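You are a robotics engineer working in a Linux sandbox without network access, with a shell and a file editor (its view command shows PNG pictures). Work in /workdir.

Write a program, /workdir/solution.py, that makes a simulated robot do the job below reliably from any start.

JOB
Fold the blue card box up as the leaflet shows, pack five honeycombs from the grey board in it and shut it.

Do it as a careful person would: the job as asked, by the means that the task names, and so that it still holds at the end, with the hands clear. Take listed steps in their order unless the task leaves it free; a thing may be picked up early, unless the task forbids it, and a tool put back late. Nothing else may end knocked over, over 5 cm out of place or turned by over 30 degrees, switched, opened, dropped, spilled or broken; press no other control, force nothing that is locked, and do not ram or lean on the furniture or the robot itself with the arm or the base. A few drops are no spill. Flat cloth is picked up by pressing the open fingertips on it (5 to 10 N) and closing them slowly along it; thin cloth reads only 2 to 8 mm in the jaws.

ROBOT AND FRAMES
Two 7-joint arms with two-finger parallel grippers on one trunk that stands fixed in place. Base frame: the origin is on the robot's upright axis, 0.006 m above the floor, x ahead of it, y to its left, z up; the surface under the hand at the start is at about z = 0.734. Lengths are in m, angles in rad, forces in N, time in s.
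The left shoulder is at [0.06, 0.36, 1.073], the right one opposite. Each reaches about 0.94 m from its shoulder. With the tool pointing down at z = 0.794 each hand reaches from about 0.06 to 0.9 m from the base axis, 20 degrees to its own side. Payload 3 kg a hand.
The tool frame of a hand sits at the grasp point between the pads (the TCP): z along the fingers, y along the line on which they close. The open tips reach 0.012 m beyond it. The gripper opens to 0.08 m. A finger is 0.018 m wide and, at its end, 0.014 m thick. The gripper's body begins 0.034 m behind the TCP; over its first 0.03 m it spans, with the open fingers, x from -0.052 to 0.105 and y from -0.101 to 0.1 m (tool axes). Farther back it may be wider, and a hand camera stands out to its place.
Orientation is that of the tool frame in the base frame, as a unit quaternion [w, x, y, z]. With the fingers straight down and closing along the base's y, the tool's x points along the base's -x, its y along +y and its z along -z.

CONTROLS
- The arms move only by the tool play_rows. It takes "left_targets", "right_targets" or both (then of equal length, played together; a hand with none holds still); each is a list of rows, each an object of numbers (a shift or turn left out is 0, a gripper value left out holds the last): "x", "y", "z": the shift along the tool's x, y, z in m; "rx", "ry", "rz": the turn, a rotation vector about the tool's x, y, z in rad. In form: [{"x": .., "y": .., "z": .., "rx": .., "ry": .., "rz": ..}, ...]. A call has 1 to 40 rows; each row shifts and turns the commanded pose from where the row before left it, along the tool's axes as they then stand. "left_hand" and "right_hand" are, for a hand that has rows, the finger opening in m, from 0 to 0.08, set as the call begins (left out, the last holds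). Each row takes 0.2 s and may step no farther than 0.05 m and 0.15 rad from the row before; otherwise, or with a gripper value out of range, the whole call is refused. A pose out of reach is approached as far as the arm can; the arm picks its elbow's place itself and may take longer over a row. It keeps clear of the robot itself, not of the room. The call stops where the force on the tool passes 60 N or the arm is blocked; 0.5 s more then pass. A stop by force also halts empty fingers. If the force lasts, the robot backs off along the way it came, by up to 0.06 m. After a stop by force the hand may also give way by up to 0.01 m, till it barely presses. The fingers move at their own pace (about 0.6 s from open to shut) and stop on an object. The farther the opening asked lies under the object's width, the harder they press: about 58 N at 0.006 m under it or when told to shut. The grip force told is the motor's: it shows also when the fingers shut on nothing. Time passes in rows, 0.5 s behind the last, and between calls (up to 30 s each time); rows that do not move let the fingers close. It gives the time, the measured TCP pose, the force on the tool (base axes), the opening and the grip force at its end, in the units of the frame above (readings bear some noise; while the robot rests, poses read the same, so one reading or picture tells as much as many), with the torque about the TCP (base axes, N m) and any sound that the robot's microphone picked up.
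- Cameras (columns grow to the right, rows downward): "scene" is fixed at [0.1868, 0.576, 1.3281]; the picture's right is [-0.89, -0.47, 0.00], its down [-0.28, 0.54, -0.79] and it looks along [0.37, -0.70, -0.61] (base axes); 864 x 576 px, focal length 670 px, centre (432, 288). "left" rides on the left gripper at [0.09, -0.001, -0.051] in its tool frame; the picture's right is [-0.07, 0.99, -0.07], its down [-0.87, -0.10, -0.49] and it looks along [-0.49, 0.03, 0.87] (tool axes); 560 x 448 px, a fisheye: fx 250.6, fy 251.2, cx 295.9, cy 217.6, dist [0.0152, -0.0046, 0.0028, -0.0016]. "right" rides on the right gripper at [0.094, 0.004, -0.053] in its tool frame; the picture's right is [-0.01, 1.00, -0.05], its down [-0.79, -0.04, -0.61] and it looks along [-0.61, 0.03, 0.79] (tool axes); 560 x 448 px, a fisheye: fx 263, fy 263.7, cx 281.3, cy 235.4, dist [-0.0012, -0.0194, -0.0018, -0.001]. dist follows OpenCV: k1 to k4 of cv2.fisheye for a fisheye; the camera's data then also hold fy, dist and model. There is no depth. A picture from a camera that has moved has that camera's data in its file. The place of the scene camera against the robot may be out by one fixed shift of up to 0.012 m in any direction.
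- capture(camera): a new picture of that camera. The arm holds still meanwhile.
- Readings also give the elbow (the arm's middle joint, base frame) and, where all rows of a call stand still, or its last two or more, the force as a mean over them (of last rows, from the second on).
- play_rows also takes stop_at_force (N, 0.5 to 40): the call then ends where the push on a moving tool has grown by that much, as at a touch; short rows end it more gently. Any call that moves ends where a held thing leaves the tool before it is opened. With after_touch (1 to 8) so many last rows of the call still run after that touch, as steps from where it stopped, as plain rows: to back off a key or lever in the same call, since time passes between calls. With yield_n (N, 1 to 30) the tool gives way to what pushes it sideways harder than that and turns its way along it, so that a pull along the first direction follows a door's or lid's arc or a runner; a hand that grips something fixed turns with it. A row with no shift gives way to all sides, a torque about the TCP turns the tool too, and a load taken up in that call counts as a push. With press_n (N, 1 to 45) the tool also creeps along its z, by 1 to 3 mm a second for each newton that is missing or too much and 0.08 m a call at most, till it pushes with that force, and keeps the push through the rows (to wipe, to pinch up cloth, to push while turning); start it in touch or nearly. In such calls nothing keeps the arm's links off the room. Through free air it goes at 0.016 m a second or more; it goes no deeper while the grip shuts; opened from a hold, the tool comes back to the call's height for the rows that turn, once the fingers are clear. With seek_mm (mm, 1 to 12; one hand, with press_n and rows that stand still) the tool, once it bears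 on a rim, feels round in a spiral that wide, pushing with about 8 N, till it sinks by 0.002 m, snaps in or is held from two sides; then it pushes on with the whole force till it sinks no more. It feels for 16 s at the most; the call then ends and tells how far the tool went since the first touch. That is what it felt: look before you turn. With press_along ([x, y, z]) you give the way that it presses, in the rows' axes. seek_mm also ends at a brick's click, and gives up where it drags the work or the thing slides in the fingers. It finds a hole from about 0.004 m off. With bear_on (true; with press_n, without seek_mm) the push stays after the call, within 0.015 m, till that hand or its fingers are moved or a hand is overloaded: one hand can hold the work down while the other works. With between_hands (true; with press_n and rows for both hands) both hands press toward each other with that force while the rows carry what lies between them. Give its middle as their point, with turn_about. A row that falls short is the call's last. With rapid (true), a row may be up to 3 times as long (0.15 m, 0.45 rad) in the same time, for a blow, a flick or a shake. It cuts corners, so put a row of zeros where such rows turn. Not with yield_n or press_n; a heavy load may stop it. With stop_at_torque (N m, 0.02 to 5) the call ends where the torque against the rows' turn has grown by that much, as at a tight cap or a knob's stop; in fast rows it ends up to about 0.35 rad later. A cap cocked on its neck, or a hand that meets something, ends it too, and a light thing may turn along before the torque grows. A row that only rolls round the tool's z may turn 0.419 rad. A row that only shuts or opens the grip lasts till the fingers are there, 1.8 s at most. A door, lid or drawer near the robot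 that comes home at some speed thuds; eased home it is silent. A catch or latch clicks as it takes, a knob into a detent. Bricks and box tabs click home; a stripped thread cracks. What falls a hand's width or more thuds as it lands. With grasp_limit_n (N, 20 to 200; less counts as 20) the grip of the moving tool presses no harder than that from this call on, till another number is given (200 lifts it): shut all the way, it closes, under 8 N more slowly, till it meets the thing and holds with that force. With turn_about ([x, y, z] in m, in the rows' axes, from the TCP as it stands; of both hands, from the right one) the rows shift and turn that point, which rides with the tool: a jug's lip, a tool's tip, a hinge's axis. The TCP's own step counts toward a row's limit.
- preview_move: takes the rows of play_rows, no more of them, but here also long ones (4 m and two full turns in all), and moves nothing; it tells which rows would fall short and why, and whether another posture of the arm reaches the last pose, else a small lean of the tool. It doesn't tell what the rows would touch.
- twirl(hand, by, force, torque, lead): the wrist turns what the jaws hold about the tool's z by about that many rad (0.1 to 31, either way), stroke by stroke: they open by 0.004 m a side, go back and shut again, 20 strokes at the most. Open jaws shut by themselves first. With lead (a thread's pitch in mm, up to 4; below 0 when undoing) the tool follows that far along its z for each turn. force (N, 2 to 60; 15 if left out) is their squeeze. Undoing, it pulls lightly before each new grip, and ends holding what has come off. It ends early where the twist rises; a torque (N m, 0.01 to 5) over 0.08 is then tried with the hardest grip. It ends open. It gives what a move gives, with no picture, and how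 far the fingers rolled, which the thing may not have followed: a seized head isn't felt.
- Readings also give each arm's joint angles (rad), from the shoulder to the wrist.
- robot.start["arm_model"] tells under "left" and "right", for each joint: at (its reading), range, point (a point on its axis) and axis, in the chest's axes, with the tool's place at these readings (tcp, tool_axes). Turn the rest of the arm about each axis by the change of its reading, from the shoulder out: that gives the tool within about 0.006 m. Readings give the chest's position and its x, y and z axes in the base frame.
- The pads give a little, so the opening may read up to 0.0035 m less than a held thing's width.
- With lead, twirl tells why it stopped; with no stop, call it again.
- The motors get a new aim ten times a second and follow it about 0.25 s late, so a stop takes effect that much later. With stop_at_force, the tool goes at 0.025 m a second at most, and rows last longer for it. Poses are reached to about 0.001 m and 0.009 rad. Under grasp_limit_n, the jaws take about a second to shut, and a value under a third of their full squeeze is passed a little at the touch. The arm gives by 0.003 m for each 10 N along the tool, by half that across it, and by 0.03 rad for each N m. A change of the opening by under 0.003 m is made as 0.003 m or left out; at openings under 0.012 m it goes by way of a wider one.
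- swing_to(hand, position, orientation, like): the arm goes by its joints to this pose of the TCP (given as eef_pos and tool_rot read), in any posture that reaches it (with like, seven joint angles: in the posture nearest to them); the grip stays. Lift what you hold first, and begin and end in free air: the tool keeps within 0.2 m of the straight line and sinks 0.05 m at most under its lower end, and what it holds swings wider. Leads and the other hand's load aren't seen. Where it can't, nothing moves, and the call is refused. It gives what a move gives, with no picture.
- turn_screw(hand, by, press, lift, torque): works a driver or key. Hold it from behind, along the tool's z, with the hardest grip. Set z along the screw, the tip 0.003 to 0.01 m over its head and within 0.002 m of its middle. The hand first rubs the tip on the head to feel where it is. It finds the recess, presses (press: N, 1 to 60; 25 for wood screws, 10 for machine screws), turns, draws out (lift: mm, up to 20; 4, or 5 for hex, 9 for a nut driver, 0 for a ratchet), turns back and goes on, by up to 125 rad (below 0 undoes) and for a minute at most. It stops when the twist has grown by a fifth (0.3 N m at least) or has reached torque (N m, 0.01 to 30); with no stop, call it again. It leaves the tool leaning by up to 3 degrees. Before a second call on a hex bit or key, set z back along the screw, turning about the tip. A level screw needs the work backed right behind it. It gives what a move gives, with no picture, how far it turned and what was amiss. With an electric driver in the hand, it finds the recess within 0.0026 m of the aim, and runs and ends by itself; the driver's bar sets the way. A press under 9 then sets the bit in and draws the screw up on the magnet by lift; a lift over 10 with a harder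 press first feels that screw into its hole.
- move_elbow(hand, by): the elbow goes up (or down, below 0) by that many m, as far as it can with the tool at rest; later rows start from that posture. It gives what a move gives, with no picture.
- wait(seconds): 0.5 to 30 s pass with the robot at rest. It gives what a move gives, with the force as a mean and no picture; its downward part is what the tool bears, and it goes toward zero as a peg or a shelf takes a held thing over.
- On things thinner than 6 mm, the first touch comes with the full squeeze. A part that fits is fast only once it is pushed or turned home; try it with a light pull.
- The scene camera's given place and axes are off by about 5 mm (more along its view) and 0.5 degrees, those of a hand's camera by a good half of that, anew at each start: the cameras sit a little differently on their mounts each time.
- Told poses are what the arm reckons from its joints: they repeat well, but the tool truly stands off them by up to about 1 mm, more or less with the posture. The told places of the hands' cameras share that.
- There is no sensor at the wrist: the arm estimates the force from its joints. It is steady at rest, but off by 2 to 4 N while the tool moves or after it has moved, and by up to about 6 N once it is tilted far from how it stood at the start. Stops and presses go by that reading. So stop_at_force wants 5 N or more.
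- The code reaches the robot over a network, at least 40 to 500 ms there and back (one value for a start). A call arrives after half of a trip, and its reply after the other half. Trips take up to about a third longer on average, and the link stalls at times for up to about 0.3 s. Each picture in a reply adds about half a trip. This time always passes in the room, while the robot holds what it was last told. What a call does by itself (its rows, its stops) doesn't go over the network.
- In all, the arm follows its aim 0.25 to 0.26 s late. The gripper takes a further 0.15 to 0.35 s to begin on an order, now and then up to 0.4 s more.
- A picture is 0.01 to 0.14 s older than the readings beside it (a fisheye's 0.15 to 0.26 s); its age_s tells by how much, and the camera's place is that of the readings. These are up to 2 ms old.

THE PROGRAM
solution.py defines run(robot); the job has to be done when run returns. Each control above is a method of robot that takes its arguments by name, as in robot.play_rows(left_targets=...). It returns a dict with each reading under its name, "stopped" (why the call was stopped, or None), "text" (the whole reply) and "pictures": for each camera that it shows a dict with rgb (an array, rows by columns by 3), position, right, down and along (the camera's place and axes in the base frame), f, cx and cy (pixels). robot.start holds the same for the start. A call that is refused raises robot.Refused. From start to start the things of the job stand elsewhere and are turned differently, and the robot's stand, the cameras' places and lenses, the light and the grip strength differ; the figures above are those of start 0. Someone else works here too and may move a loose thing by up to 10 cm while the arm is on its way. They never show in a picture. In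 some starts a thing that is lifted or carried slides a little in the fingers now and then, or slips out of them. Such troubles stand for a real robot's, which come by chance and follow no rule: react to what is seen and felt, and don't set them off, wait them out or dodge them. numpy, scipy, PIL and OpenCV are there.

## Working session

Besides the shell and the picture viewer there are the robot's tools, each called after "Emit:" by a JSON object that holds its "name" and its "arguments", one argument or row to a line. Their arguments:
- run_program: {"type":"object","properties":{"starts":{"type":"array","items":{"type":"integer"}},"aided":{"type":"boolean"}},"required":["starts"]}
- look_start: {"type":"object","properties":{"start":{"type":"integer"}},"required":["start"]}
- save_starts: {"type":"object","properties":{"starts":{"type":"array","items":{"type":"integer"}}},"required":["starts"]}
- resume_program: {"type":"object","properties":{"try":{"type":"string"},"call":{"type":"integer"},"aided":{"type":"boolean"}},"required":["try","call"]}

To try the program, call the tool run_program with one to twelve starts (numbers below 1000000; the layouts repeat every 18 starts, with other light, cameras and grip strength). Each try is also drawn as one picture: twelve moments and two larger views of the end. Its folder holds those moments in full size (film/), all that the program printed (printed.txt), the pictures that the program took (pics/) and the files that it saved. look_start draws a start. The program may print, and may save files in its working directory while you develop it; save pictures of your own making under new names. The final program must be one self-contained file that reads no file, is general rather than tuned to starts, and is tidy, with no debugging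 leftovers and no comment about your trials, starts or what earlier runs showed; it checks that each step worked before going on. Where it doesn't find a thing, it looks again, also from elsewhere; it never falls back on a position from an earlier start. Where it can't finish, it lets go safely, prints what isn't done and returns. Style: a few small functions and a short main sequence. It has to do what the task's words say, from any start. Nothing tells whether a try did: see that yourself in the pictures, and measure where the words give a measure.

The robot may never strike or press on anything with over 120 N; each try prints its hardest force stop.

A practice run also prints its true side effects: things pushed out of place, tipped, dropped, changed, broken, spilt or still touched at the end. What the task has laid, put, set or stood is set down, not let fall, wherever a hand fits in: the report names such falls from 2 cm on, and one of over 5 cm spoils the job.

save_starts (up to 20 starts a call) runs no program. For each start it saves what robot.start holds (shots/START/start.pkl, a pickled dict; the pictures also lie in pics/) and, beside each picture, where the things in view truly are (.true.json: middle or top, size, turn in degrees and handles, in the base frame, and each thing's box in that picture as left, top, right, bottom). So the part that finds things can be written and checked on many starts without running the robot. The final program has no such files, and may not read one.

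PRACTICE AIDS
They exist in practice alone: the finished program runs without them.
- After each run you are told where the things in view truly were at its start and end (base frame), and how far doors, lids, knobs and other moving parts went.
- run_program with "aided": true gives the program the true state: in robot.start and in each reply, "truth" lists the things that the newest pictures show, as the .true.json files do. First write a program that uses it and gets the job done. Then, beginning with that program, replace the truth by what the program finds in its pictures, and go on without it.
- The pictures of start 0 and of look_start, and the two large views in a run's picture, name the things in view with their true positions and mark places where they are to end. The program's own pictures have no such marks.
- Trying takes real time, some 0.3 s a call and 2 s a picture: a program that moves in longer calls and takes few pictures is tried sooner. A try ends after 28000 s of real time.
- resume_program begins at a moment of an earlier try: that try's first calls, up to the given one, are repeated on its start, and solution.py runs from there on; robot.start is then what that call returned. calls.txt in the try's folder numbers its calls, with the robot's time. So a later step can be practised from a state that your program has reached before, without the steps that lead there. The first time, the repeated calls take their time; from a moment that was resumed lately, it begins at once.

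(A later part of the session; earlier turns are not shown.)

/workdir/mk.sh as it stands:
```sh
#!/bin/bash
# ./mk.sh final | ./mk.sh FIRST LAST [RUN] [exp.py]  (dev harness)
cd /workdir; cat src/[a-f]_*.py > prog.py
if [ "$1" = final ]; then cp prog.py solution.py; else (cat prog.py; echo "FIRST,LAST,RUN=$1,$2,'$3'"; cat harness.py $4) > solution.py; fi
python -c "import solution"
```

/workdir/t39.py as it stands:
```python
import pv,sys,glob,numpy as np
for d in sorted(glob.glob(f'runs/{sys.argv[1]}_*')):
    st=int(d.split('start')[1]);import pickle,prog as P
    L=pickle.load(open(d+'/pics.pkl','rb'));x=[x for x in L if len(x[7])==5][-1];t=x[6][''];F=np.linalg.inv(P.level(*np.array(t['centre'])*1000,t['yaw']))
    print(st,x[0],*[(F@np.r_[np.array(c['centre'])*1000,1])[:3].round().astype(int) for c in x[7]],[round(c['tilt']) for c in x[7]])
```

Emit:
{"name": "resume_program", "arguments": {
  "try": "069_start141",
  "call": 365,
  "aided": true
}}

```text
start 141: the program ran to its end; ended at 1092 s after 127 calls; force stops 0; side effects: none; picture: runs/071_start141/film.png
truly, at the start (base frame, m): blue card box middle [0.441, 0.294, 0.742], turned -21.0 degrees; honeycomb middle [0.539, -0.089, 0.768], turned 153.0 degrees; blue card box inside top [0.441, 0.295, 0.743], turned -21.0 degrees; honeycomb middle [0.475, -0.083, 0.768], turned 99.0 degrees; honeycomb middle [0.459, 0.022, 0.768], turned 76.0 degrees; honeycomb middle [0.495, -0.143, 0.768], turned -42.0 degrees; honeycomb middle [0.379, -0.042, 0.768], turned 148.0 degrees; blue card box right back ear middle [0.573, 0.348, 0.742], turned to 0.0 degrees (shut 90.0, open 0.0); blue card box back wall middle [0.476, 0.386, 0.742], turned to -0.0 degrees (shut 90.0, open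 0.0); blue card box right lid wing middle [0.599, 0.443, 0.742], turned to 0.0 degrees (shut 90.0, open 0.0); blue card box right side middle [0.538, 0.256, 0.742], turned to 0.0 degrees (shut 90.0, open 0.0); blue card box lid middle [0.51, 0.474, 0.742], turned to 0.0 degrees (shut 90.0, open 0.0); blue card box left back ear middle [0.379, 0.423, 0.742], turned to 0.0 degrees (shut 90.0, open 0.0); blue card box left lid wing middle [0.423, 0.511, 0.742], turned to 0.0 degrees (shut 90.0, open 0.0); grey board middle [0.468, -0.07, 0.75], turned -140.0 degrees; blue card box left side middle [0.343, 0.331, 0.742], turned to 0.0 degrees (shut 90.0, open 0.0)
truly, at the end (base frame, m): grey board middle [0.468, -0.07, 0.75], turned -140.0 degrees; blue card box wall top middle [0.404, 0.106, 0.787], turned to 92.1 degrees (shut 90.0, open 0.0); blue card box front wall middle [0.403, 0.103, 0.764], turned to 89.4 degrees (shut 90.0, open 0.0); blue card box lid flap middle [0.408, 0.114, 0.767], turned to 87.0 degrees (shut 90.0, open 0.0); blue card box inner wall middle [0.406, 0.11, 0.764], turned to 87.0 degrees (shut 90.0, open 0.0); blue card box right lid wing middle [0.506, 0.143, 0.769], turned to 94.1 degrees (shut 90.0, open 0.0); blue card box right side middle [0.51, 0.137, 0.764], turned to 89.8 degrees (shut 90.0, open 0.0); blue card box left back ear middle [0.418, 0.263, 0.764], turned to 89.4 degrees (shut 90.0, open 0.0); blue card box lid middle [0.439, 0.178, 0.786], turned to 92.7 degrees (shut 90.0, open 0.0); blue card box back wall middle [0.47, 0.242, 0.764], turned to 87.9 degrees (shut 90.0, open 0.0); blue card box left lid wing middle [0.37, 0.209, 0.769], turned to 94.5 degrees (shut 90.0, open 0.0); blue card box left side middle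 [0.363, 0.208, 0.764], turned to 89.4 degrees (shut 90.0, open 0.0); box leaflet middle [0.86, 0.335, 0.873], turned -82.0 degrees
truly, parts that move: blue card box right back ear turns from 90 (shut) to 0 (open) degrees: 0 at the start, 0 to 90.1 on the way, 89.4 at the end; blue card box back wall turns from 90 (shut) to 0 (open) degrees: -0 at the start, -0 to 90.6 on the way, 87.9 at the end; blue card box right lid wing turns from 90 (shut) to 0 (open) degrees: 0 at the start, 0 to 94.1 on the way, 94.1 at the end; blue card box right side turns from 90 (shut) to 0 (open) degrees: 0 at the start, 0 to 89.9 on the way, 89.8 at the end; blue card box lid turns from 90 (shut) to 0 (open) degrees: 0 at the start, 0 to 92.7 on the way, 92.7 at the end; blue card box left back ear turns from 90 (shut) to 0 (open) degrees: 0 at the start, 0 to 90.1 on the way, 89.4 at the end; blue card box left lid wing turns from 90 (shut) to 0 (open) degrees: 0 at the start, 0 to 94.6 on the way, 94.5 at the end; blue card box left side turns from 90 (shut) to 0 (open) degrees: 0 at the start, 0 to 89.4 on the way, 89.4 at the end
```

```bash
cd /workdir && cat runs/071*/dev.txt | cut -c1-200; python t39.py 071; python pv.py 071 141 0 200 | grep -E "set_free|move_comb" | cut -c1-100 | head -70
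```

```text
14 pack call 97 t 1023 err [-1.2  3.4  1. ] -2.0  clr 101 wrist l7 53
   secure 102 [-1.3  3.6  1. ] -1.9
15 shut call 124 t 1092 err [ 0.3 -0.1  1. ] -2.9 LBE=89 BW=88 FLAP=87 LID=93 clr 26 hand edge 111
141 102 [-2  4 10] [-29  39  10] [29 40 10] [-30 -33  10] [ 30 -31  10] [0, 0, 0, 0, 0]
1 827 set_free:423  r [0.6 3.5 8.7] F[-1  0  2] w42 IW=87 FW=89 RS=90 WT=92 LS=89 RBE=88 LBE=87 BW=3
3 831 set_free:427  r [ 1.2  3.5 63.5] F[1 0 1] w48 
17 854 move_comb:837  r [  81.  -129.6   58.3] F[0 0 2] w48 
19 859 move_comb:843  r [  81.8 -130.    25.4] F[-1  1  0] w48 
20 862 move_comb:844  r [  81.7 -130.    25.3] F[-1  1  0] w36 
21 865 move_comb:846  r [-27.9  41.3  61.9] F[0 1 1] w36 
23 872 set_free:423  r [-27.9  41.7   9.1] F[0 1 1] w42 
25 876 set_free:427  r [-27.5  41.7  63.9] F[1 0 1] w48 
38 900 move_comb:837  r [ 199.1 -200.4   58.5] F[1 1 1] w51 
40 905 move_comb:843  r [ 198.8 -200.3   25.2] F[1 1 1] w51 
41 907 move_comb:844  r [ 198.8 -200.3   25.2] F[0 1 1] w36 
42 911 move_comb:846  r [29.  41.3 60.6] F[0 0 1] w36 
44 918 set_free:423  r [29.3 41.6  8.9] F[1 1 2] w42 
46 922 set_free:427  r [29.2 41.5 63.2] F[0 1 0] w48 
59 944 move_comb:837  r [ 137.  -220.2   58.5] F[1 2 2] w51 
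61 949 move_comb:843  r [ 136.6 -221.3   24.9] F[0 2 1] w51 
62 952 move_comb:844  r [ 136.6 -221.3   24.9] F[-1  2  1] w36 
63 956 move_comb:846  r [-29.1 -29.7  62.2] F[0 1 1] w36 
65 962 set_free:423  r [-29.4 -29.8   8.6] F[0 1 2] w42 
68 968 set_free:427  r [-29.3 -29.7  63.7] F[1 1 0] w48 
81 989 move_comb:837  r [ 181.  -267.9   57.4] F[1 0 3] w48 
83 994 move_comb:843  r [ 179.8 -267.3   24.6] F[0 2 0] w48 
84 997 move_comb:844  r [ 179.9 -266.6   25.2] F[0 1 0] w36 
85 1001 move_comb:846  r [ 28.4 -29.8  62. ] F[0 0 0] w36 
87 1007 set_free:423  r [ 28.3 -30.2   8.8] F[0 0 2] w42 
89 1012 set_free:427  r [ 28.6 -30.1  63.6] F[0 0 1] w48 
```

```bash
cd /workdir && ./mk.sh final && rm -rf src_072 && cp -r src src_072; python -m pyflakes solution.py 2>&1 | head; wc -l solution.py
```

```text
python3.13: No module named pyflakes
994 solution.py
```

Emit:
{"name": "run_program", "arguments": {
  "starts": [144,145,146,147,150,152,153,154,155,159,160,161]
}}

```text
start 144: the program ran to its end; ended at 1015 s after 445 calls; force stops 1, the hardest at 60 N; side effects: none; picture: runs/072_start144/film.png
truly, at the start (base frame, m): blue card box middle [0.515, 0.005, 0.735], turned -15.0 degrees; honeycomb middle [0.504, -0.368, 0.761], turned 69.0 degrees; blue card box inside top [0.515, 0.007, 0.736], turned -15.0 degrees; honeycomb middle [0.582, -0.25, 0.761], turned -99.0 degrees; honeycomb middle [0.511, -0.232, 0.761], turned 166.0 degrees; honeycomb middle [0.585, -0.38, 0.761], turned -52.0 degrees; honeycomb middle [0.544, -0.289, 0.761], turned -133.0 degrees; grey board middle [0.547, -0.299, 0.743], turned 167.0 degrees; blue card box inner wall middle [0.475, -0.14, 0.735], turned to 0.0 degrees (shut 90.0, open 0.0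); blue card box left side middle [0.414, 0.033, 0.735], turned to 0.0 degrees (shut 90.0, open 0.0); blue card box left back ear middle [0.441, 0.128, 0.735], turned to 0.0 degrees (shut 90.0, open 0.0); blue card box wall top middle [0.482, -0.116, 0.735], turned to -0.0 degrees (shut 90.0, open 0.0); blue card box left front ear middle [0.388, -0.066, 0.735], turned to -0.0 degrees (shut 90.0, open 0.0); blue card box back wall middle [0.541, 0.101, 0.735], turned to -0.0 degrees (shut 90.0, open 0.0); blue card box front wall middle [0.489, -0.091, 0.735], turned to -0.0 degrees (shut 90.0, open 0.0); blue card box left lid wing middle [0.476, 0.219, 0.735], turned to 0.0 degrees (shut 90.0, open 0.0)
truly, at the end (base frame, m): blue card box middle [0.537, 0.073, 0.735], turned -11.0 degrees; blue card box wall top middle [0.523, 0.001, 0.78], turned to 91.5 degrees (shut 90.0, open 0.0); blue card box lid flap middle [0.525, 0.009, 0.766], turned to 88.1 degrees (shut 90.0, open 0.0); blue card box front wall middle [0.522, -0.002, 0.758], turned to 89.4 degrees (shut 90.0, open 0.0); blue card box lid middle [0.539, 0.08, 0.782], turned to 91.1 degrees (shut 90.0, open 0.0); blue card box back wall middle [0.553, 0.149, 0.758], turned to 87.1 degrees (shut 90.0, open 0.0); blue card box right side middle [0.617, 0.057, 0.758], turned to 89.9 degrees (shut 90.0, open 0.0); blue card box left lid wing middle [0.464, 0.092, 0.765], turned to 94.3 degrees (shut 90.0, open 0.0); grey board middle [0.547, -0.299, 0.743], turned 167.0 degrees; blue card box left side middle [0.457, 0.089, 0.758], turned to 89.9 degrees (shut 90.0, open 0.0)
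truly, parts that move: blue card box inner wall turns from 90 (shut) to 0 (open) degrees: 0 at the start, 0 to 108.9 on the way, 87.6 at the end; blue card box left side turns from 90 (shut) to 0 (open) degrees: 0 at the start, 0 to 151.5 on the way, 89.9 at the end; blue card box left back ear turns from 90 (shut) to 0 (open) degrees: 0 at the start, -48.2 to 150.3 on the way, 89.4 at the end; blue card box wall top turns from 90 (shut) to 0 (open) degrees: -0 at the start, -0 to 98.9 on the way, 91.5 at the end; blue card box left front ear turns from 90 (shut) to 0 (open) degrees: -0 at the start, -48.2 to 132.5 on the way, 89.6 at the end; blue card box back wall turns from 90 (shut) to 0 (open) degrees: -0 at the start, -0.1 to 90.5 on the way, 87.1 at the end; blue card box front wall turns from 90 (shut) to 0 (open) degrees: -0 at the start, -0 to 94.9 on the way, 89.4 at the end; blue card box left lid wing turns from 90 (shut) to 0 (open) degrees: 0 at the start, 0 to 159.3 on the way, 94.3 at the end
Mishap: stopped in row 2 (right hand): the force on the tool passed its limit at 60 N (the readings are from after the stop); the commanded pose is now the measured one
The box is folded, packed and shut.

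start 145: the program ran to its end; ended at 1036 s after 448 calls; force stops 0; side effects: none; picture: runs/072_start145/film.png
truly, at the start (base frame, m): blue card box middle [0.577, 0.007, 0.742], turned 19.0 degrees; honeycomb middle [0.626, -0.287, 0.766], turned -172.0 degrees; blue card box inside top [0.576, 0.009, 0.743], turned 19.0 degrees; honeycomb middle [0.6, -0.235, 0.766], turned -107.0 degrees; honeycomb middle [0.571, -0.332, 0.766], turned 107.0 degrees; honeycomb middle [0.72, -0.278, 0.766], turned -35.0 degrees; honeycomb middle [0.697, -0.35, 0.766], turned -64.0 degrees; blue card box left back ear middle [0.447, 0.067, 0.742], turned to 0.0 degrees (shut 90.0, open 0.0); blue card box left lid wing middle [0.424, 0.162, 0.742], turned to 0.0 degrees (shut 90.0, open 0.0); blue card box left side middle [0.478, -0.027, 0.742], turned to 0.0 degrees (shut 90.0, open 0.0); grey board middle [0.638, -0.303, 0.749], turned -111.0 degrees; blue card box back wall middle [0.545, 0.101, 0.742], turned to -0.0 degrees (shut 90.0, open 0.0); blue card box lid middle [0.514, 0.19, 0.742], turned to 0.0 degrees (shut 90.0, open 0.0); blue card box left front ear middle [0.512, -0.123, 0.742], turned to -0.0 degrees (shut 90.0, open 0.0); blue card box lid flap middle [0.485, 0.274, 0.742], turned to 0.0 degrees (shut 90.0, open 0.0); blue card box front wall middle [0.609, -0.087, 0.742], turned to -0.0 degrees (shut 90.0, open 0.0)
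truly, at the end (base frame, m): blue card box middle [0.537, 0.069, 0.742], turned -10.0 degrees; blue card box wall top middle [0.524, -0.003, 0.787], turned to 90.4 degrees (shut 90.0, open 0.0); blue card box front wall middle [0.523, -0.006, 0.765], turned to 89.3 degrees (shut 90.0, open 0.0); blue card box lid flap middle [0.525, 0.005, 0.769], turned to 86.8 degrees (shut 90.0, open 0.0); blue card box inner wall middle [0.525, 0.001, 0.765], turned to 88.7 degrees (shut 90.0, open 0.0); blue card box lid middle [0.538, 0.076, 0.787], turned to 92.7 degrees (shut 90.0, open 0.0); blue card box back wall middle [0.55, 0.146, 0.765], turned to 87.2 degrees (shut 90.0, open 0.0); blue card box right lid wing middle [0.612, 0.06, 0.77], turned to 93.1 degrees (shut 90.0, open 0.0); blue card box right side middle [0.617, 0.055, 0.765], turned to 89.6 degrees (shut 90.0, open 0.0); blue card box left side middle [0.456, 0.083, 0.765], turned to 89.7 degrees (shut 90.0, open 0.0); grey board middle [0.639, -0.303, 0.749], turned -111.0 degrees
truly, parts that move: blue card box left back ear turns from 90 (shut) to 0 (open) degrees: 0 at the start, -35.9 to 151.6 on the way, 89.4 at the end; blue card box left lid wing turns from 90 (shut) to 0 (open) degrees: 0 at the start, 0 to 159.4 on the way, 94.4 at the end; blue card box left side turns from 90 (shut) to 0 (open) degrees: 0 at the start, 0 to 148.4 on the way, 89.7 at the end; blue card box back wall turns from 90 (shut) to 0 (open) degrees: -0 at the start, -0.1 to 90.5 on the way, 87.2 at the end; blue card box lid turns from 90 (shut) to 0 (open) degrees: 0 at the start, -3.5 to 92.8 on the way, 92.7 at the end; blue card box left front ear turns from 90 (shut) to 0 (open) degrees: -0 at the start, -35.9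 to 135.9 on the way, 89.6 at the end; blue card box lid flap turns from 90 (shut) to 0 (open) degrees: 0 at the start, 0 to 161.6 on the way, 86.8 at the end; blue card box front wall turns from 90 (shut) to 0 (open) degrees: -0 at the start, -0 to 96.5 on the way, 89.3 at the end
The box is folded, packed and shut.

start 146: the program ran to its end; ended at 1084 s after 480 calls; force stops 1, the hardest at 60 N; side effects: none; picture: runs/072_start146/film.png
truly, at the start (base frame, m): blue card box middle [0.599, 0.105, 0.75], turned -131.0 degrees; honeycomb middle [0.604, -0.256, 0.775], turned -30.0 degrees; blue card box inside top [0.601, 0.104, 0.751], turned -131.0 degrees; honeycomb middle [0.537, -0.099, 0.775], turned -170.0 degrees; honeycomb middle [0.51, -0.154, 0.775], turned 33.0 degrees; honeycomb middle [0.563, -0.193, 0.775], turned -20.0 degrees; honeycomb middle [0.665, -0.212, 0.775], turned -22.0 degrees; blue card box left side middle [0.668, 0.183, 0.75], turned to 0.0 degrees (shut 90.0, open 0.0); blue card box left front ear middle [0.591, 0.25, 0.75], turned to -0.0 degrees (shut 90.0, open 0.0); blue card box left back ear middle [0.742, 0.118, 0.75], turned to 0.0 degrees (shut 90.0, open 0.0); blue card box front wall middle [0.525, 0.17, 0.75], turned to -0.0 degrees (shut 90.0, open 0.0); blue card box wall top middle [0.505, 0.187, 0.75], turned to -0.0 degrees (shut 90.0, open 0.0); blue card box back wall middle [0.674, 0.04, 0.75], turned to -0.0 degrees (shut 90.0, open 0.0); blue card box inner wall middle [0.486, 0.204, 0.75], turned to 0.0 degrees (shut 90.0, open 0.0); grey board middle [0.583, -0.182, 0.757], turned 53.0 degrees; blue card box right side middle [0.531, 0.026, 0.75], turned to 0.0 degrees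 (shut 90.0, open 0.0)
truly, at the end (base frame, m): blue card box middle [0.543, 0.064, 0.75], turned -11.0 degrees; blue card box wall top middle [0.529, -0.008, 0.795], turned to 87.9 degrees (shut 90.0, open 0.0); blue card box front wall middle [0.528, -0.011, 0.773], turned to 89.3 degrees (shut 90.0, open 0.0); blue card box lid flap middle [0.531, 0.0, 0.778], turned to 87.1 degrees (shut 90.0, open 0.0); blue card box inner wall middle [0.53, -0.004, 0.773], turned to 91.2 degrees (shut 90.0, open 0.0); grey board middle [0.583, -0.181, 0.757], turned 53.0 degrees; blue card box lid middle [0.544, 0.071, 0.795], turned to 92.4 degrees (shut 90.0, open 0.0); blue card box back wall middle [0.558, 0.141, 0.773], turned to 87.2 degrees (shut 90.0, open 0.0); blue card box right side middle [0.623, 0.049, 0.773], turned to 89.6 degrees (shut 90.0, open 0.0); blue card box left lid wing middle [0.469, 0.083, 0.778], turned to 94.5 degrees (shut 90.0, open 0.0); blue card box left side middle [0.463, 0.08, 0.773], turned to 89.9 degrees (shut 90.0, open 0.0)
truly, parts that move: blue card box left side turns from 90 (shut) to 0 (open) degrees: 0 at the start, 0 to 147.9 on the way, 89.9 at the end; blue card box left front ear turns from 90 (shut) to 0 (open) degrees: -0 at the start, -33.7 to 130.2 on the way, 89.6 at the end; blue card box left back ear turns from 90 (shut) to 0 (open) degrees: 0 at the start, -33.6 to 150.9 on the way, 89.4 at the end; blue card box front wall turns from 90 (shut) to 0 (open) degrees: -0 at the start, -0 to 95.7 on the way, 89.3 at the end; blue card box wall top turns from 90 (shut) to 0 (open) degrees: -0 at the start, -0 to 99.6 on the way, 87.9 at the end; blue card box back wall turns from 90 (shut) to 0 (open) degrees: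 -0 at the start, -0.1 to 90.5 on the way, 87.2 at the end; blue card box inner wall turns from 90 (shut) to 0 (open) degrees: 0 at the start, 0 to 110 on the way, 91.2 at the end; blue card box right side turns from 90 (shut) to 0 (open) degrees: 0 at the start, 0 to 145.2 on the way, 89.6 at the end
Mishap: stopped in row 1 (right hand): the force on the tool passed its limit at 60 N (the readings are from after the stop); the commanded pose is now the measured one
The box is folded, packed and shut.

start 147: the program ran to its end; ended at 1340 s after 618 calls; force stops 0; side effects: honeycomb was let fall 3 cm into its place; picture: runs/072_start147/film.png
truly, at the start (base frame, m): blue card box middle [0.395, 0.293, 0.738], turned 9.0 degrees; honeycomb middle [0.647, -0.04, 0.765], turned -89.0 degrees; blue card box inside top [0.395, 0.294, 0.74], turned 9.0 degrees; honeycomb middle [0.628, 0.027, 0.765], turned -176.0 degrees; honeycomb middle [0.478, 0.017, 0.765], turned -140.0 degrees; honeycomb middle [0.5, -0.035, 0.765], turned -83.0 degrees; honeycomb middle [0.567, -0.013, 0.765], turned 64.0 degrees; grey board middle [0.562, 0.003, 0.747], turned 94.0 degrees; blue card box right side middle [0.498, 0.31, 0.738], turned to 0.0 degrees (shut 90.0, open 0.0); blue card box right front ear middle [0.514, 0.209, 0.738], turned to -0.0 degrees (shut 90.0, open 0.0); blue card box right back ear middle [0.481, 0.407, 0.738], turned to 0.0 degrees (shut 90.0, open 0.0); blue card box front wall middle [0.411, 0.195, 0.738], turned to -0.0 degrees (shut 90.0, open 0.0); blue card box wall top middle [0.415, 0.169, 0.738], turned to -0.0 degrees (shut 90.0, open 0.0); blue card box back wall middle [0.379, 0.391, 0.738], turned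 to -0.0 degrees (shut 90.0, open 0.0); blue card box inner wall middle [0.419, 0.144, 0.738], turned to 0.0 degrees (shut 90.0, open 0.0); blue card box right lid wing middle [0.456, 0.501, 0.738], turned to 0.0 degrees (shut 90.0, open 0.0)
truly, at the end (base frame, m): blue card box middle [0.425, 0.193, 0.738], turned -24.0 degrees; honeycomb middle [0.429, 0.198, 0.749], turned -81.0 degrees; blue card box inside top [0.426, 0.194, 0.74], turned -24.0 degrees; honeycomb middle [0.415, 0.241, 0.749], turned -141.0 degrees; honeycomb middle [0.469, 0.219, 0.749], turned 100.0 degrees; honeycomb middle [0.403, 0.058, 0.756], turned 13.0 degrees; honeycomb middle [0.391, 0.179, 0.749], turned -81.0 degrees; blue card box wall top middle [0.395, 0.125, 0.783], turned to 89.2 degrees (shut 90.0, open 0.0); blue card box inner wall middle [0.397, 0.129, 0.761], turned to 89.9 degrees (shut 90.0, open 0.0); blue card box front wall middle [0.394, 0.122, 0.761], turned to 89.4 degrees (shut 90.0, open 0.0); blue card box right side middle [0.5, 0.16, 0.761], turned to 89.6 degrees (shut 90.0, open 0.0); blue card box lid flap middle [0.517, 0.4, 0.869], turned to 55.7 degrees (shut 90.0, open 0.0); blue card box right back ear middle [0.506, 0.237, 0.761], turned to 90.2 degrees (shut 90.0, open 0.0); blue card box left side middle [0.351, 0.226, 0.761], turned to 89.8 degrees (shut 90.0, open 0.0); blue card box left back ear middle [0.404, 0.283, 0.761], turned to 88.1 degrees (shut 90.0, open 0.0); blue card box back wall middle [0.464, 0.279, 0.752], turned to 36.7 degrees (shut 90.0, open 0.0)
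truly, parts that move: blue card box right side turns from 90 (shut) to 0 (open) degrees: 0 at the start, 0 to 145 on the way, 89.6 at the end; blue card box right front ear turns from 90 (shut) to 0 (open) degrees: -0 at the start, -25.1 to 132.5 on the way, 89.6 at the end; blue card box right back ear turns from 90 (shut) to 0 (open) degrees: 0 at the start, -25 to 154.1 on the way, 90.2 at the end; blue card box front wall turns from 90 (shut) to 0 (open) degrees: -0 at the start, -0 to 95.7 on the way, 89.4 at the end; blue card box wall top turns from 90 (shut) to 0 (open) degrees: -0 at the start, -0 to 99.1 on the way, 89.2 at the end; blue card box back wall turns from 90 (shut) to 0 (open) degrees: -0 at the start, -0.3 to 37.1 on the way, 36.7 at the end; blue card box inner wall turns from 90 (shut) to 0 (open) degrees: 0 at the start, 0 to 110.8 on the way, 89.9 at the end; blue card box right lid wing turns from 90 (shut) to 0 (open) degrees: 0 at the start, 0 to 158.8 on the way, 94.1 at the end
Mishap: no honeycomb is between the fingers
Mishap: no honeycomb is between the fingers
Mishap: no honeycomb is between the fingers
Mishap: no honeycomb is between the fingers
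Mishap: no honeycomb is between the fingers
Mishap: no honeycomb is between the fingers
Mishap: no honeycomb is between the fingers
Mishap: no honeycomb is between the fingers
Mishap: no honeycomb is between the fingers
Mishap: no honeycomb is between the fingers
Mishap: no honeycomb is between the fingers
Not done (no success in 15 tries): pack the honeycombs; shut the box

start 150: the program ran to its end; ended at 1085 s after 473 calls; force stops 0; side effects: none; picture: runs/072_start150/film.png
truly, at the start (base frame, m): blue card box middle [0.462, 0.156, 0.736], turned 47.0 degrees; honeycomb middle [0.429, -0.228, 0.763], turned 73.0 degrees; blue card box inside top [0.461, 0.157, 0.737], turned 47.0 degrees; honeycomb middle [0.456, -0.114, 0.763], turned -36.0 degrees; honeycomb middle [0.453, -0.172, 0.763], turned -73.0 degrees; honeycomb middle [0.507, -0.223, 0.763], turned 71.0 degrees; honeycomb middle [0.381, -0.114, 0.763], turned 97.0 degrees; grey board middle [0.444, -0.165, 0.744], turned 9.0 degrees; blue card box right front ear middle [0.608, 0.161, 0.736], turned to -0.0 degrees (shut 90.0, open 0.0); blue card box right side middle [0.534, 0.232, 0.736], turned to 0.0 degrees (shut 90.0, open 0.0); blue card box right back ear middle [0.462, 0.299, 0.736], turned to 0.0 degrees (shut 90.0, open 0.0); blue card box front wall middle [0.534, 0.088, 0.736], turned to -0.0 degrees (shut 90.0, open 0.0); blue card box wall top middle [0.553, 0.07, 0.736], turned to -0.0 degrees (shut 90.0, open 0.0); blue card box inner wall middle [0.572, 0.052, 0.736], turned to 0.0 degrees (shut 90.0, open 0.0); box leaflet middle [0.901, 0.066, 0.867], turned -81.0 degrees; blue card box back wall middle [0.39, 0.224, 0.736], turned to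 -0.0 degrees (shut 90.0, open 0.0)
truly, at the end (base frame, m): blue card box middle [0.535, 0.082, 0.736], turned -10.0 degrees; blue card box wall top middle [0.522, 0.009, 0.78], turned to 92.9 degrees (shut 90.0, open 0.0); blue card box front wall middle [0.521, 0.006, 0.758], turned to 89.4 degrees (shut 90.0, open 0.0); blue card box lid flap middle [0.523, 0.017, 0.763], turned to 86.9 degrees (shut 90.0, open 0.0); blue card box inner wall middle [0.523, 0.013, 0.758], turned to 86.2 degrees (shut 90.0, open 0.0); grey board middle [0.444, -0.165, 0.744], turned 9.0 degrees; blue card box lid middle [0.537, 0.089, 0.781], turned to 92.6 degrees (shut 90.0, open 0.0); blue card box back wall middle [0.55, 0.158, 0.758], turned to 87.2 degrees (shut 90.0, open 0.0); blue card box right side middle [0.616, 0.067, 0.758], turned to 89.9 degrees (shut 90.0, open 0.0); blue card box left lid wing middle [0.461, 0.1, 0.764], turned to 93.2 degrees (shut 90.0, open 0.0); blue card box left side middle [0.455, 0.096, 0.758], turned to 89.9 degrees (shut 90.0, open 0.0); box leaflet middle [0.906, 0.062, 0.867], turned -82.0 degrees
truly, parts that move: blue card box right front ear turns from 90 (shut) to 0 (open) degrees: -0 at the start, -27.9 to 134.1 on the way, 89.6 at the end; blue card box right side turns from 90 (shut) to 0 (open) degrees: 0 at the start, 0 to 146.5 on the way, 89.9 at the end; blue card box right back ear turns from 90 (shut) to 0 (open) degrees: 0 at the start, -27.9 to 152.9 on the way, 89.4 at the end; blue card box front wall turns from 90 (shut) to 0 (open) degrees: -0 at the start, -0 to 95 on the way, 89.4 at the end; blue card box wall top turns from 90 (shut) to 0 (open) degrees: -0 at the start, -0 to 97.8 on the way, 92.9 at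 the end; blue card box inner wall turns from 90 (shut) to 0 (open) degrees: 0 at the start, 0 to 108.7 on the way, 86.2 at the end; blue card box back wall turns from 90 (shut) to 0 (open) degrees: -0 at the start, -0.1 to 90.6 on the way, 87.2 at the end; blue card box right lid wing turns from 90 (shut) to 0 (open) degrees: 0 at the start, 0 to 156.8 on the way, 92.8 at the end
The box is folded, packed and shut.

start 152: the program ran to its end; ended at 1003 s after 446 calls; force stops 0; side effects: none; picture: runs/072_start152/film.png
truly, at the start (base frame, m): blue card box middle [0.67, 0.211, 0.746], turned -18.0 degrees; honeycomb middle [0.703, -0.108, 0.771], turned 71.0 degrees; blue card box inside top [0.671, 0.212, 0.747], turned -18.0 degrees; honeycomb middle [0.628, -0.212, 0.771], turned 5.0 degrees; honeycomb middle [0.622, -0.143, 0.771], turned -43.0 degrees; honeycomb middle [0.65, -0.095, 0.771], turned 71.0 degrees; honeycomb middle [0.562, -0.17, 0.771], turned -12.0 degrees; blue card box left side middle [0.571, 0.242, 0.746], turned to 0.0 degrees (shut 90.0, open 0.0); blue card box left front ear middle [0.54, 0.145, 0.746], turned to -0.0 degrees (shut 90.0, open 0.0); grey board middle [0.643, -0.155, 0.754], turned -36.0 degrees; blue card box left back ear middle [0.601, 0.336, 0.746], turned to 0.0 degrees (shut 90.0, open 0.0); blue card box front wall middle [0.64, 0.116, 0.746], turned to -0.0 degrees (shut 90.0, open 0.0); blue card box wall top middle [0.632, 0.091, 0.746], turned to -0.0 degrees (shut 90.0, open 0.0); blue card box back wall middle [0.7, 0.305, 0.746], turned to -0.0 degrees (shut 90.0, open 0.0); blue card box inner wall middle [0.624, 0.067, 0.746], turned to 0.0 degrees (shut 90.0,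 open 0.0); blue card box right side middle [0.769, 0.179, 0.746], turned to 0.0 degrees (shut 90.0, open 0.0)
truly, at the end (base frame, m): blue card box middle [0.568, 0.052, 0.746], turned -9.0 degrees; blue card box wall top middle [0.557, -0.02, 0.791], turned to 92.6 degrees (shut 90.0, open 0.0); blue card box front wall middle [0.556, -0.024, 0.769], turned to 89.4 degrees (shut 90.0, open 0.0); blue card box lid flap middle [0.558, -0.013, 0.772], turned to 88.5 degrees (shut 90.0, open 0.0); blue card box inner wall middle [0.557, -0.017, 0.768], turned to 86.5 degrees (shut 90.0, open 0.0); grey board middle [0.644, -0.155, 0.754], turned -36.0 degrees; blue card box lid middle [0.569, 0.058, 0.791], turned to 91.4 degrees (shut 90.0, open 0.0); blue card box back wall middle [0.58, 0.128, 0.769], turned to 88.8 degrees (shut 90.0, open 0.0); blue card box right side middle [0.649, 0.04, 0.769], turned to 89.8 degrees (shut 90.0, open 0.0); blue card box left lid wing middle [0.493, 0.067, 0.774], turned to 93.4 degrees (shut 90.0, open 0.0); blue card box left side middle [0.487, 0.065, 0.769], turned to 89.4 degrees (shut 90.0, open 0.0)
truly, parts that move: blue card box left side turns from 90 (shut) to 0 (open) degrees: 0 at the start, 0 to 149 on the way, 89.4 at the end; blue card box left front ear turns from 90 (shut) to 0 (open) degrees: -0 at the start, -38.5 to 129.3 on the way, 89.6 at the end; blue card box left back ear turns from 90 (shut) to 0 (open) degrees: 0 at the start, -38.4 to 150.4 on the way, 89.5 at the end; blue card box front wall turns from 90 (shut) to 0 (open) degrees: -0 at the start, -0 to 96.3 on the way, 89.4 at the end; blue card box wall top turns from 90 (shut) to 0 (open) degrees: -0 at the start, -0 to 98.6 on the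 way, 92.6 at the end; blue card box back wall turns from 90 (shut) to 0 (open) degrees: -0 at the start, -0.1 to 90.6 on the way, 88.8 at the end; blue card box inner wall turns from 90 (shut) to 0 (open) degrees: 0 at the start, 0 to 109.1 on the way, 86.5 at the end; blue card box right side turns from 90 (shut) to 0 (open) degrees: 0 at the start, 0 to 146.4 on the way, 89.8 at the end
The box is folded, packed and shut.

start 153: the program ran to its end; ended at 1147 s after 510 calls; force stops 2, the hardest at 60 N; side effects: none; picture: runs/072_start153/film.png
truly, at the start (base frame, m): blue card box middle [0.51, 0.278, 0.743], turned -75.0 degrees; honeycomb middle [0.582, -0.042, 0.767], turned 155.0 degrees; blue card box inside top [0.511, 0.278, 0.745], turned -75.0 degrees; honeycomb middle [0.444, -0.069, 0.767], turned 62.0 degrees; honeycomb middle [0.485, -0.12, 0.767], turned -80.0 degrees; honeycomb middle [0.511, -0.043, 0.767], turned 165.0 degrees; honeycomb middle [0.561, 0.006, 0.767], turned 97.0 degrees; grey board middle [0.526, -0.058, 0.75], turned 134.0 degrees; blue card box right side middle [0.538, 0.177, 0.743], turned to 0.0 degrees (shut 90.0, open 0.0); blue card box back wall middle [0.605, 0.304, 0.743], turned to -0.0 degrees (shut 90.0, open 0.0); blue card box right back ear middle [0.633, 0.204, 0.743], turned to 0.0 degrees (shut 90.0, open 0.0); blue card box front wall middle [0.414, 0.251, 0.743], turned to -0.0 degrees (shut 90.0, open 0.0); blue card box right front ear middle [0.439, 0.15, 0.743], turned to -0.0 degrees (shut 90.0, open 0.0); blue card box wall top middle [0.389, 0.244, 0.743], turned to -0.0 degrees (shut 90.0, open 0.0); blue card box left side middle [0.482, 0.378, 0.743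], turned to 0.0 degrees (shut 90.0, open 0.0); blue card box inner wall middle [0.365, 0.237, 0.743], turned to 0.0 degrees (shut 90.0, open 0.0)
truly, at the end (base frame, m): blue card box wall top middle [0.426, 0.076, 0.788], turned to 88.2 degrees (shut 90.0, open 0.0); grey board middle [0.527, -0.057, 0.75], turned 133.0 degrees; blue card box front wall middle [0.425, 0.073, 0.766], turned to 89.3 degrees (shut 90.0, open 0.0); blue card box lid flap middle [0.429, 0.083, 0.771], turned to 86.9 degrees (shut 90.0, open 0.0); blue card box inner wall middle [0.428, 0.079, 0.766], turned to 90.9 degrees (shut 90.0, open 0.0); blue card box right lid wing middle [0.528, 0.114, 0.771], turned to 92.4 degrees (shut 90.0, open 0.0); blue card box right side middle [0.531, 0.108, 0.766], turned to 89.9 degrees (shut 90.0, open 0.0); blue card box left back ear middle [0.437, 0.233, 0.766], turned to 89.3 degrees (shut 90.0, open 0.0); blue card box lid middle [0.46, 0.149, 0.788], turned to 92.5 degrees (shut 90.0, open 0.0); blue card box back wall middle [0.489, 0.213, 0.766], turned to 87.2 degrees (shut 90.0, open 0.0); blue card box left lid wing middle [0.39, 0.178, 0.771], turned to 94.1 degrees (shut 90.0, open 0.0); blue card box left side middle [0.383, 0.177, 0.766], turned to 89.1 degrees (shut 90.0, open 0.0)
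truly, parts that move: blue card box right side turns from 90 (shut) to 0 (open) degrees: 0 at the start, 0 to 145.8 on the way, 89.9 at the end; blue card box back wall turns from 90 (shut) to 0 (open) degrees: -0 at the start, -0.2 to 90.5 on the way, 87.2 at the end; blue card box right back ear turns from 90 (shut) to 0 (open) degrees: 0 at the start, -27.2 to 149 on the way, 89.4 at the end; blue card box front wall turns from 90 (shut) to 0 (open) degrees: -0 at the start, -0 to 94.9 on the way, 89.3 at the end; blue card box right front ear turns from 90 (shut) to 0 (open) degrees: -0 at the start, -27.2 to 134.9 on the way, 89.6 at the end; blue card box wall top turns from 90 (shut) to 0 (open) degrees: -0 at the start, -0 to 99 on the way, 88.2 at the end; blue card box left side turns from 90 (shut) to 0 (open) degrees: 0 at the start, 0 to 144.4 on the way, 89.1 at the end; blue card box inner wall turns from 90 (shut) to 0 (open) degrees: 0 at the start, 0 to 108.3 on the way, 90.9 at the end
Mishap: stopped in row 1 (right hand): the force on the tool passed its limit at 60 N (the readings are from after the stop); the commanded pose is now the measured one
Mishap: stopped in row 1 (right hand): the force on the tool passed its limit at 60 N (the readings are from after the stop); the commanded pose is now the measured one
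Mishap: no honeycomb is between the fingers
The box is folded, packed and shut.

start 154: the program ran to its end; ended at 1092 s after 486 calls; force stops 1, the hardest at 60 N; side effects: none; picture: runs/072_start154/film.png
truly, at the start (base frame, m): blue card box middle [0.441, 0.193, 0.732], turned -48.0 degrees; honeycomb middle [0.529, -0.134, 0.758], turned -65.0 degrees; blue card box inside top [0.442, 0.194, 0.734], turned -48.0 degrees; honeycomb middle [0.624, -0.266, 0.758], turned 51.0 degrees; honeycomb middle [0.675, -0.164, 0.758], turned 49.0 degrees; honeycomb middle [0.562, -0.198, 0.758], turned -147.0 degrees; honeycomb middle [0.496, -0.206, 0.758], turned -105.0 degrees; grey board middle [0.586, -0.204, 0.74], turned 80.0 degrees; blue card box right side middle [0.51, 0.115, 0.732], turned to 0.0 degrees (shut 90.0, open 0.0); blue card box right front ear middle [0.434, 0.047, 0.732], turned to -0.0 degrees (shut 90.0, open 0.0); blue card box right back ear middle [0.584, 0.18, 0.732], turned to 0.0 degrees (shut 90.0, open 0.0); blue card box front wall middle [0.367, 0.127, 0.732], turned to -0.0 degrees (shut 90.0, open 0.0); blue card box back wall middle [0.515, 0.259, 0.732], turned to -0.0 degrees (shut 90.0, open 0.0); blue card box wall top middle [0.347, 0.11, 0.732], turned to -0.0 degrees (shut 90.0, open 0.0); blue card box inner wall middle [0.328, 0.093, 0.732], turned to 0.0 degrees (shut 90.0, open 0.0); blue card box right lid wing middle [0.65, 0.252, 0.732], turned to 0.0 degrees (shut 90.0, open 0.0)
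truly, at the end (base frame, m): blue card box middle [0.533, 0.068, 0.732], turned -10.0 degrees; blue card box wall top middle [0.52, -0.004, 0.778], turned to 88.7 degrees (shut 90.0, open 0.0); blue card box front wall middle [0.52, -0.007, 0.755], turned to 89.3 degrees (shut 90.0, open 0.0); blue card box lid flap middle [0.522, 0.004, 0.76], turned to 87.0 degrees (shut 90.0, open 0.0); blue card box inner wall middle [0.521, 0.0, 0.755], turned to 90.3 degrees (shut 90.0, open 0.0); grey board middle [0.586, -0.204, 0.74], turned 80.0 degrees; blue card box lid middle [0.534, 0.075, 0.778], turned to 92.5 degrees (shut 90.0, open 0.0); blue card box back wall middle [0.547, 0.145, 0.755], turned to 87.2 degrees (shut 90.0, open 0.0); blue card box right side middle [0.613, 0.054, 0.755], turned to 90.0 degrees (shut 90.0, open 0.0); blue card box left side middle [0.453, 0.082, 0.755], turned to 90.0 degrees (shut 90.0, open 0.0); box leaflet middle [0.904, 0.005, 0.864], turned -89.0 degrees
truly, parts that move: blue card box right side turns from 90 (shut) to 0 (open) degrees: 0 at the start, 0 to 146 on the way, 90 at the end; blue card box right front ear turns from 90 (shut) to 0 (open) degrees: -0 at the start, -27.8 to 134.5 on the way, 89.6 at the end; blue card box right back ear turns from 90 (shut) to 0 (open) degrees: 0 at the start, -27.8 to 152.5 on the way, 89.4 at the end; blue card box front wall turns from 90 (shut) to 0 (open) degrees: -0 at the start, -0 to 94.8 on the way, 89.3 at the end; blue card box back wall turns from 90 (shut) to 0 (open) degrees: -0 at the start, -0.1 to 90.6 on the way, 87.2 at the end; blue card box wall top turns from 90 (shut) to 0 (open) degrees: -0 at the start, -0 to 99.7 on the way, 88.7 at the end; blue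 card box inner wall turns from 90 (shut) to 0 (open) degrees: 0 at the start, 0 to 110 on the way, 90.3 at the end; blue card box right lid wing turns from 90 (shut) to 0 (open) degrees: 0 at the start, 0 to 157.5 on the way, 93.2 at the end
Mishap: stopped in row 1 (right hand): the force on the tool passed its limit at 60 N (the readings are from after the stop); the commanded pose is now the measured one
Mishap: no honeycomb is between the fingers
The box is folded, packed and shut.

start 155: the program ran to its end; ended at 1032 s after 445 calls; force stops 0; side effects: none; picture: runs/072_start155/film.png
truly, at the start (base frame, m): blue card box middle [0.438, 0.038, 0.744], turned -85.0 degrees; honeycomb middle [0.52, -0.158, 0.771], turned -161.0 degrees; blue card box inside top [0.44, 0.039, 0.746], turned -85.0 degrees; honeycomb middle [0.473, -0.211, 0.771], turned -80.0 degrees; honeycomb middle [0.615, -0.244, 0.771], turned -127.0 degrees; honeycomb middle [0.526, -0.229, 0.771], turned -164.0 degrees; honeycomb middle [0.57, -0.295, 0.771], turned 159.0 degrees; blue card box lid middle [0.631, 0.054, 0.744], turned to 0.0 degrees (shut 90.0, open 0.0); blue card box back wall middle [0.537, 0.046, 0.744], turned to -0.0 degrees (shut 90.0, open 0.0); grey board middle [0.545, -0.225, 0.752], turned -118.0 degrees; blue card box right lid wing middle [0.641, -0.039, 0.744], turned to 0.0 degrees (shut 90.0, open 0.0); blue card box right back ear middle [0.545, -0.057, 0.744], turned to 0.0 degrees (shut 90.0, open 0.0); blue card box lid flap middle [0.72, 0.061, 0.744], turned to 0.0 degrees (shut 90.0, open 0.0); blue card box left lid wing middle [0.626, 0.148, 0.744], turned to 0.0 degrees (shut 90.0, open 0.0); blue card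 box left back ear middle [0.528, 0.15, 0.744], turned to 0.0 degrees (shut 90.0, open 0.0); blue card box right side middle [0.447, -0.065, 0.744], turned to 0.0 degrees (shut 90.0, open 0.0)
truly, at the end (base frame, m): blue card box middle [0.537, 0.072, 0.744], turned -10.0 degrees; blue card box wall top middle [0.525, -0.001, 0.789], turned to 90.4 degrees (shut 90.0, open 0.0); blue card box front wall middle [0.525, -0.004, 0.767], turned to 89.4 degrees (shut 90.0, open 0.0); blue card box lid flap middle [0.526, 0.007, 0.77], turned to 87.1 degrees (shut 90.0, open 0.0); blue card box inner wall middle [0.526, 0.003, 0.767], turned to 88.7 degrees (shut 90.0, open 0.0); grey board middle [0.546, -0.224, 0.752], turned -118.0 degrees; blue card box lid middle [0.538, 0.078, 0.789], turned to 92.6 degrees (shut 90.0, open 0.0); blue card box back wall middle [0.55, 0.148, 0.767], turned to 87.9 degrees (shut 90.0, open 0.0); blue card box left back ear middle [0.494, 0.154, 0.767], turned to 89.4 degrees (shut 90.0, open 0.0); blue card box right side middle [0.618, 0.058, 0.767], turned to 89.9 degrees (shut 90.0, open 0.0); blue card box left lid wing middle [0.463, 0.088, 0.772], turned to 95.1 degrees (shut 90.0, open 0.0); blue card box left side middle [0.457, 0.085, 0.767], turned to 89.9 degrees (shut 90.0, open 0.0); box leaflet middle [0.928, 0.178, 0.875], turned -91.0 degrees
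truly, parts that move: blue card box lid turns from 90 (shut) to 0 (open) degrees: 0 at the start, -2.6 to 92.6 on the way, 92.6 at the end; blue card box back wall turns from 90 (shut) to 0 (open) degrees: -0 at the start, -0.1 to 90.6 on the way, 87.9 at the end; blue card box right lid wing turns from 90 (shut) to 0 (open) degrees: 0 at the start, 0 to 158.4 on the way, 93.8 at the end; blue card box right back ear turns from 90 (shut) to 0 (open) degrees: 0 at the start, -26.7 to 152.1 on the way, 89.4 at the end; blue card box lid flap turns from 90 (shut) to 0 (open) degrees: 0 at the start, 0 to 160.9 on the way, 87.1 at the end; blue card box left lid wing turns from 90 (shut) to 0 (open) degrees: 0 at the start, 0 to 160.5 on the way, 95.1 at the end; blue card box left back ear turns from 90 (shut) to 0 (open) degrees: 0 at the start, -45.4 to 149 on the way, 89.4 at the end; blue card box right side turns from 90 (shut) to 0 (open) degrees: 0 at the start, 0 to 145.6 on the way, 89.9 at the end
The box is folded, packed and shut.

start 159: the program ran to its end; ended at 1077 s after 455 calls; force stops 0; side effects: none; picture: runs/072_start159/film.png
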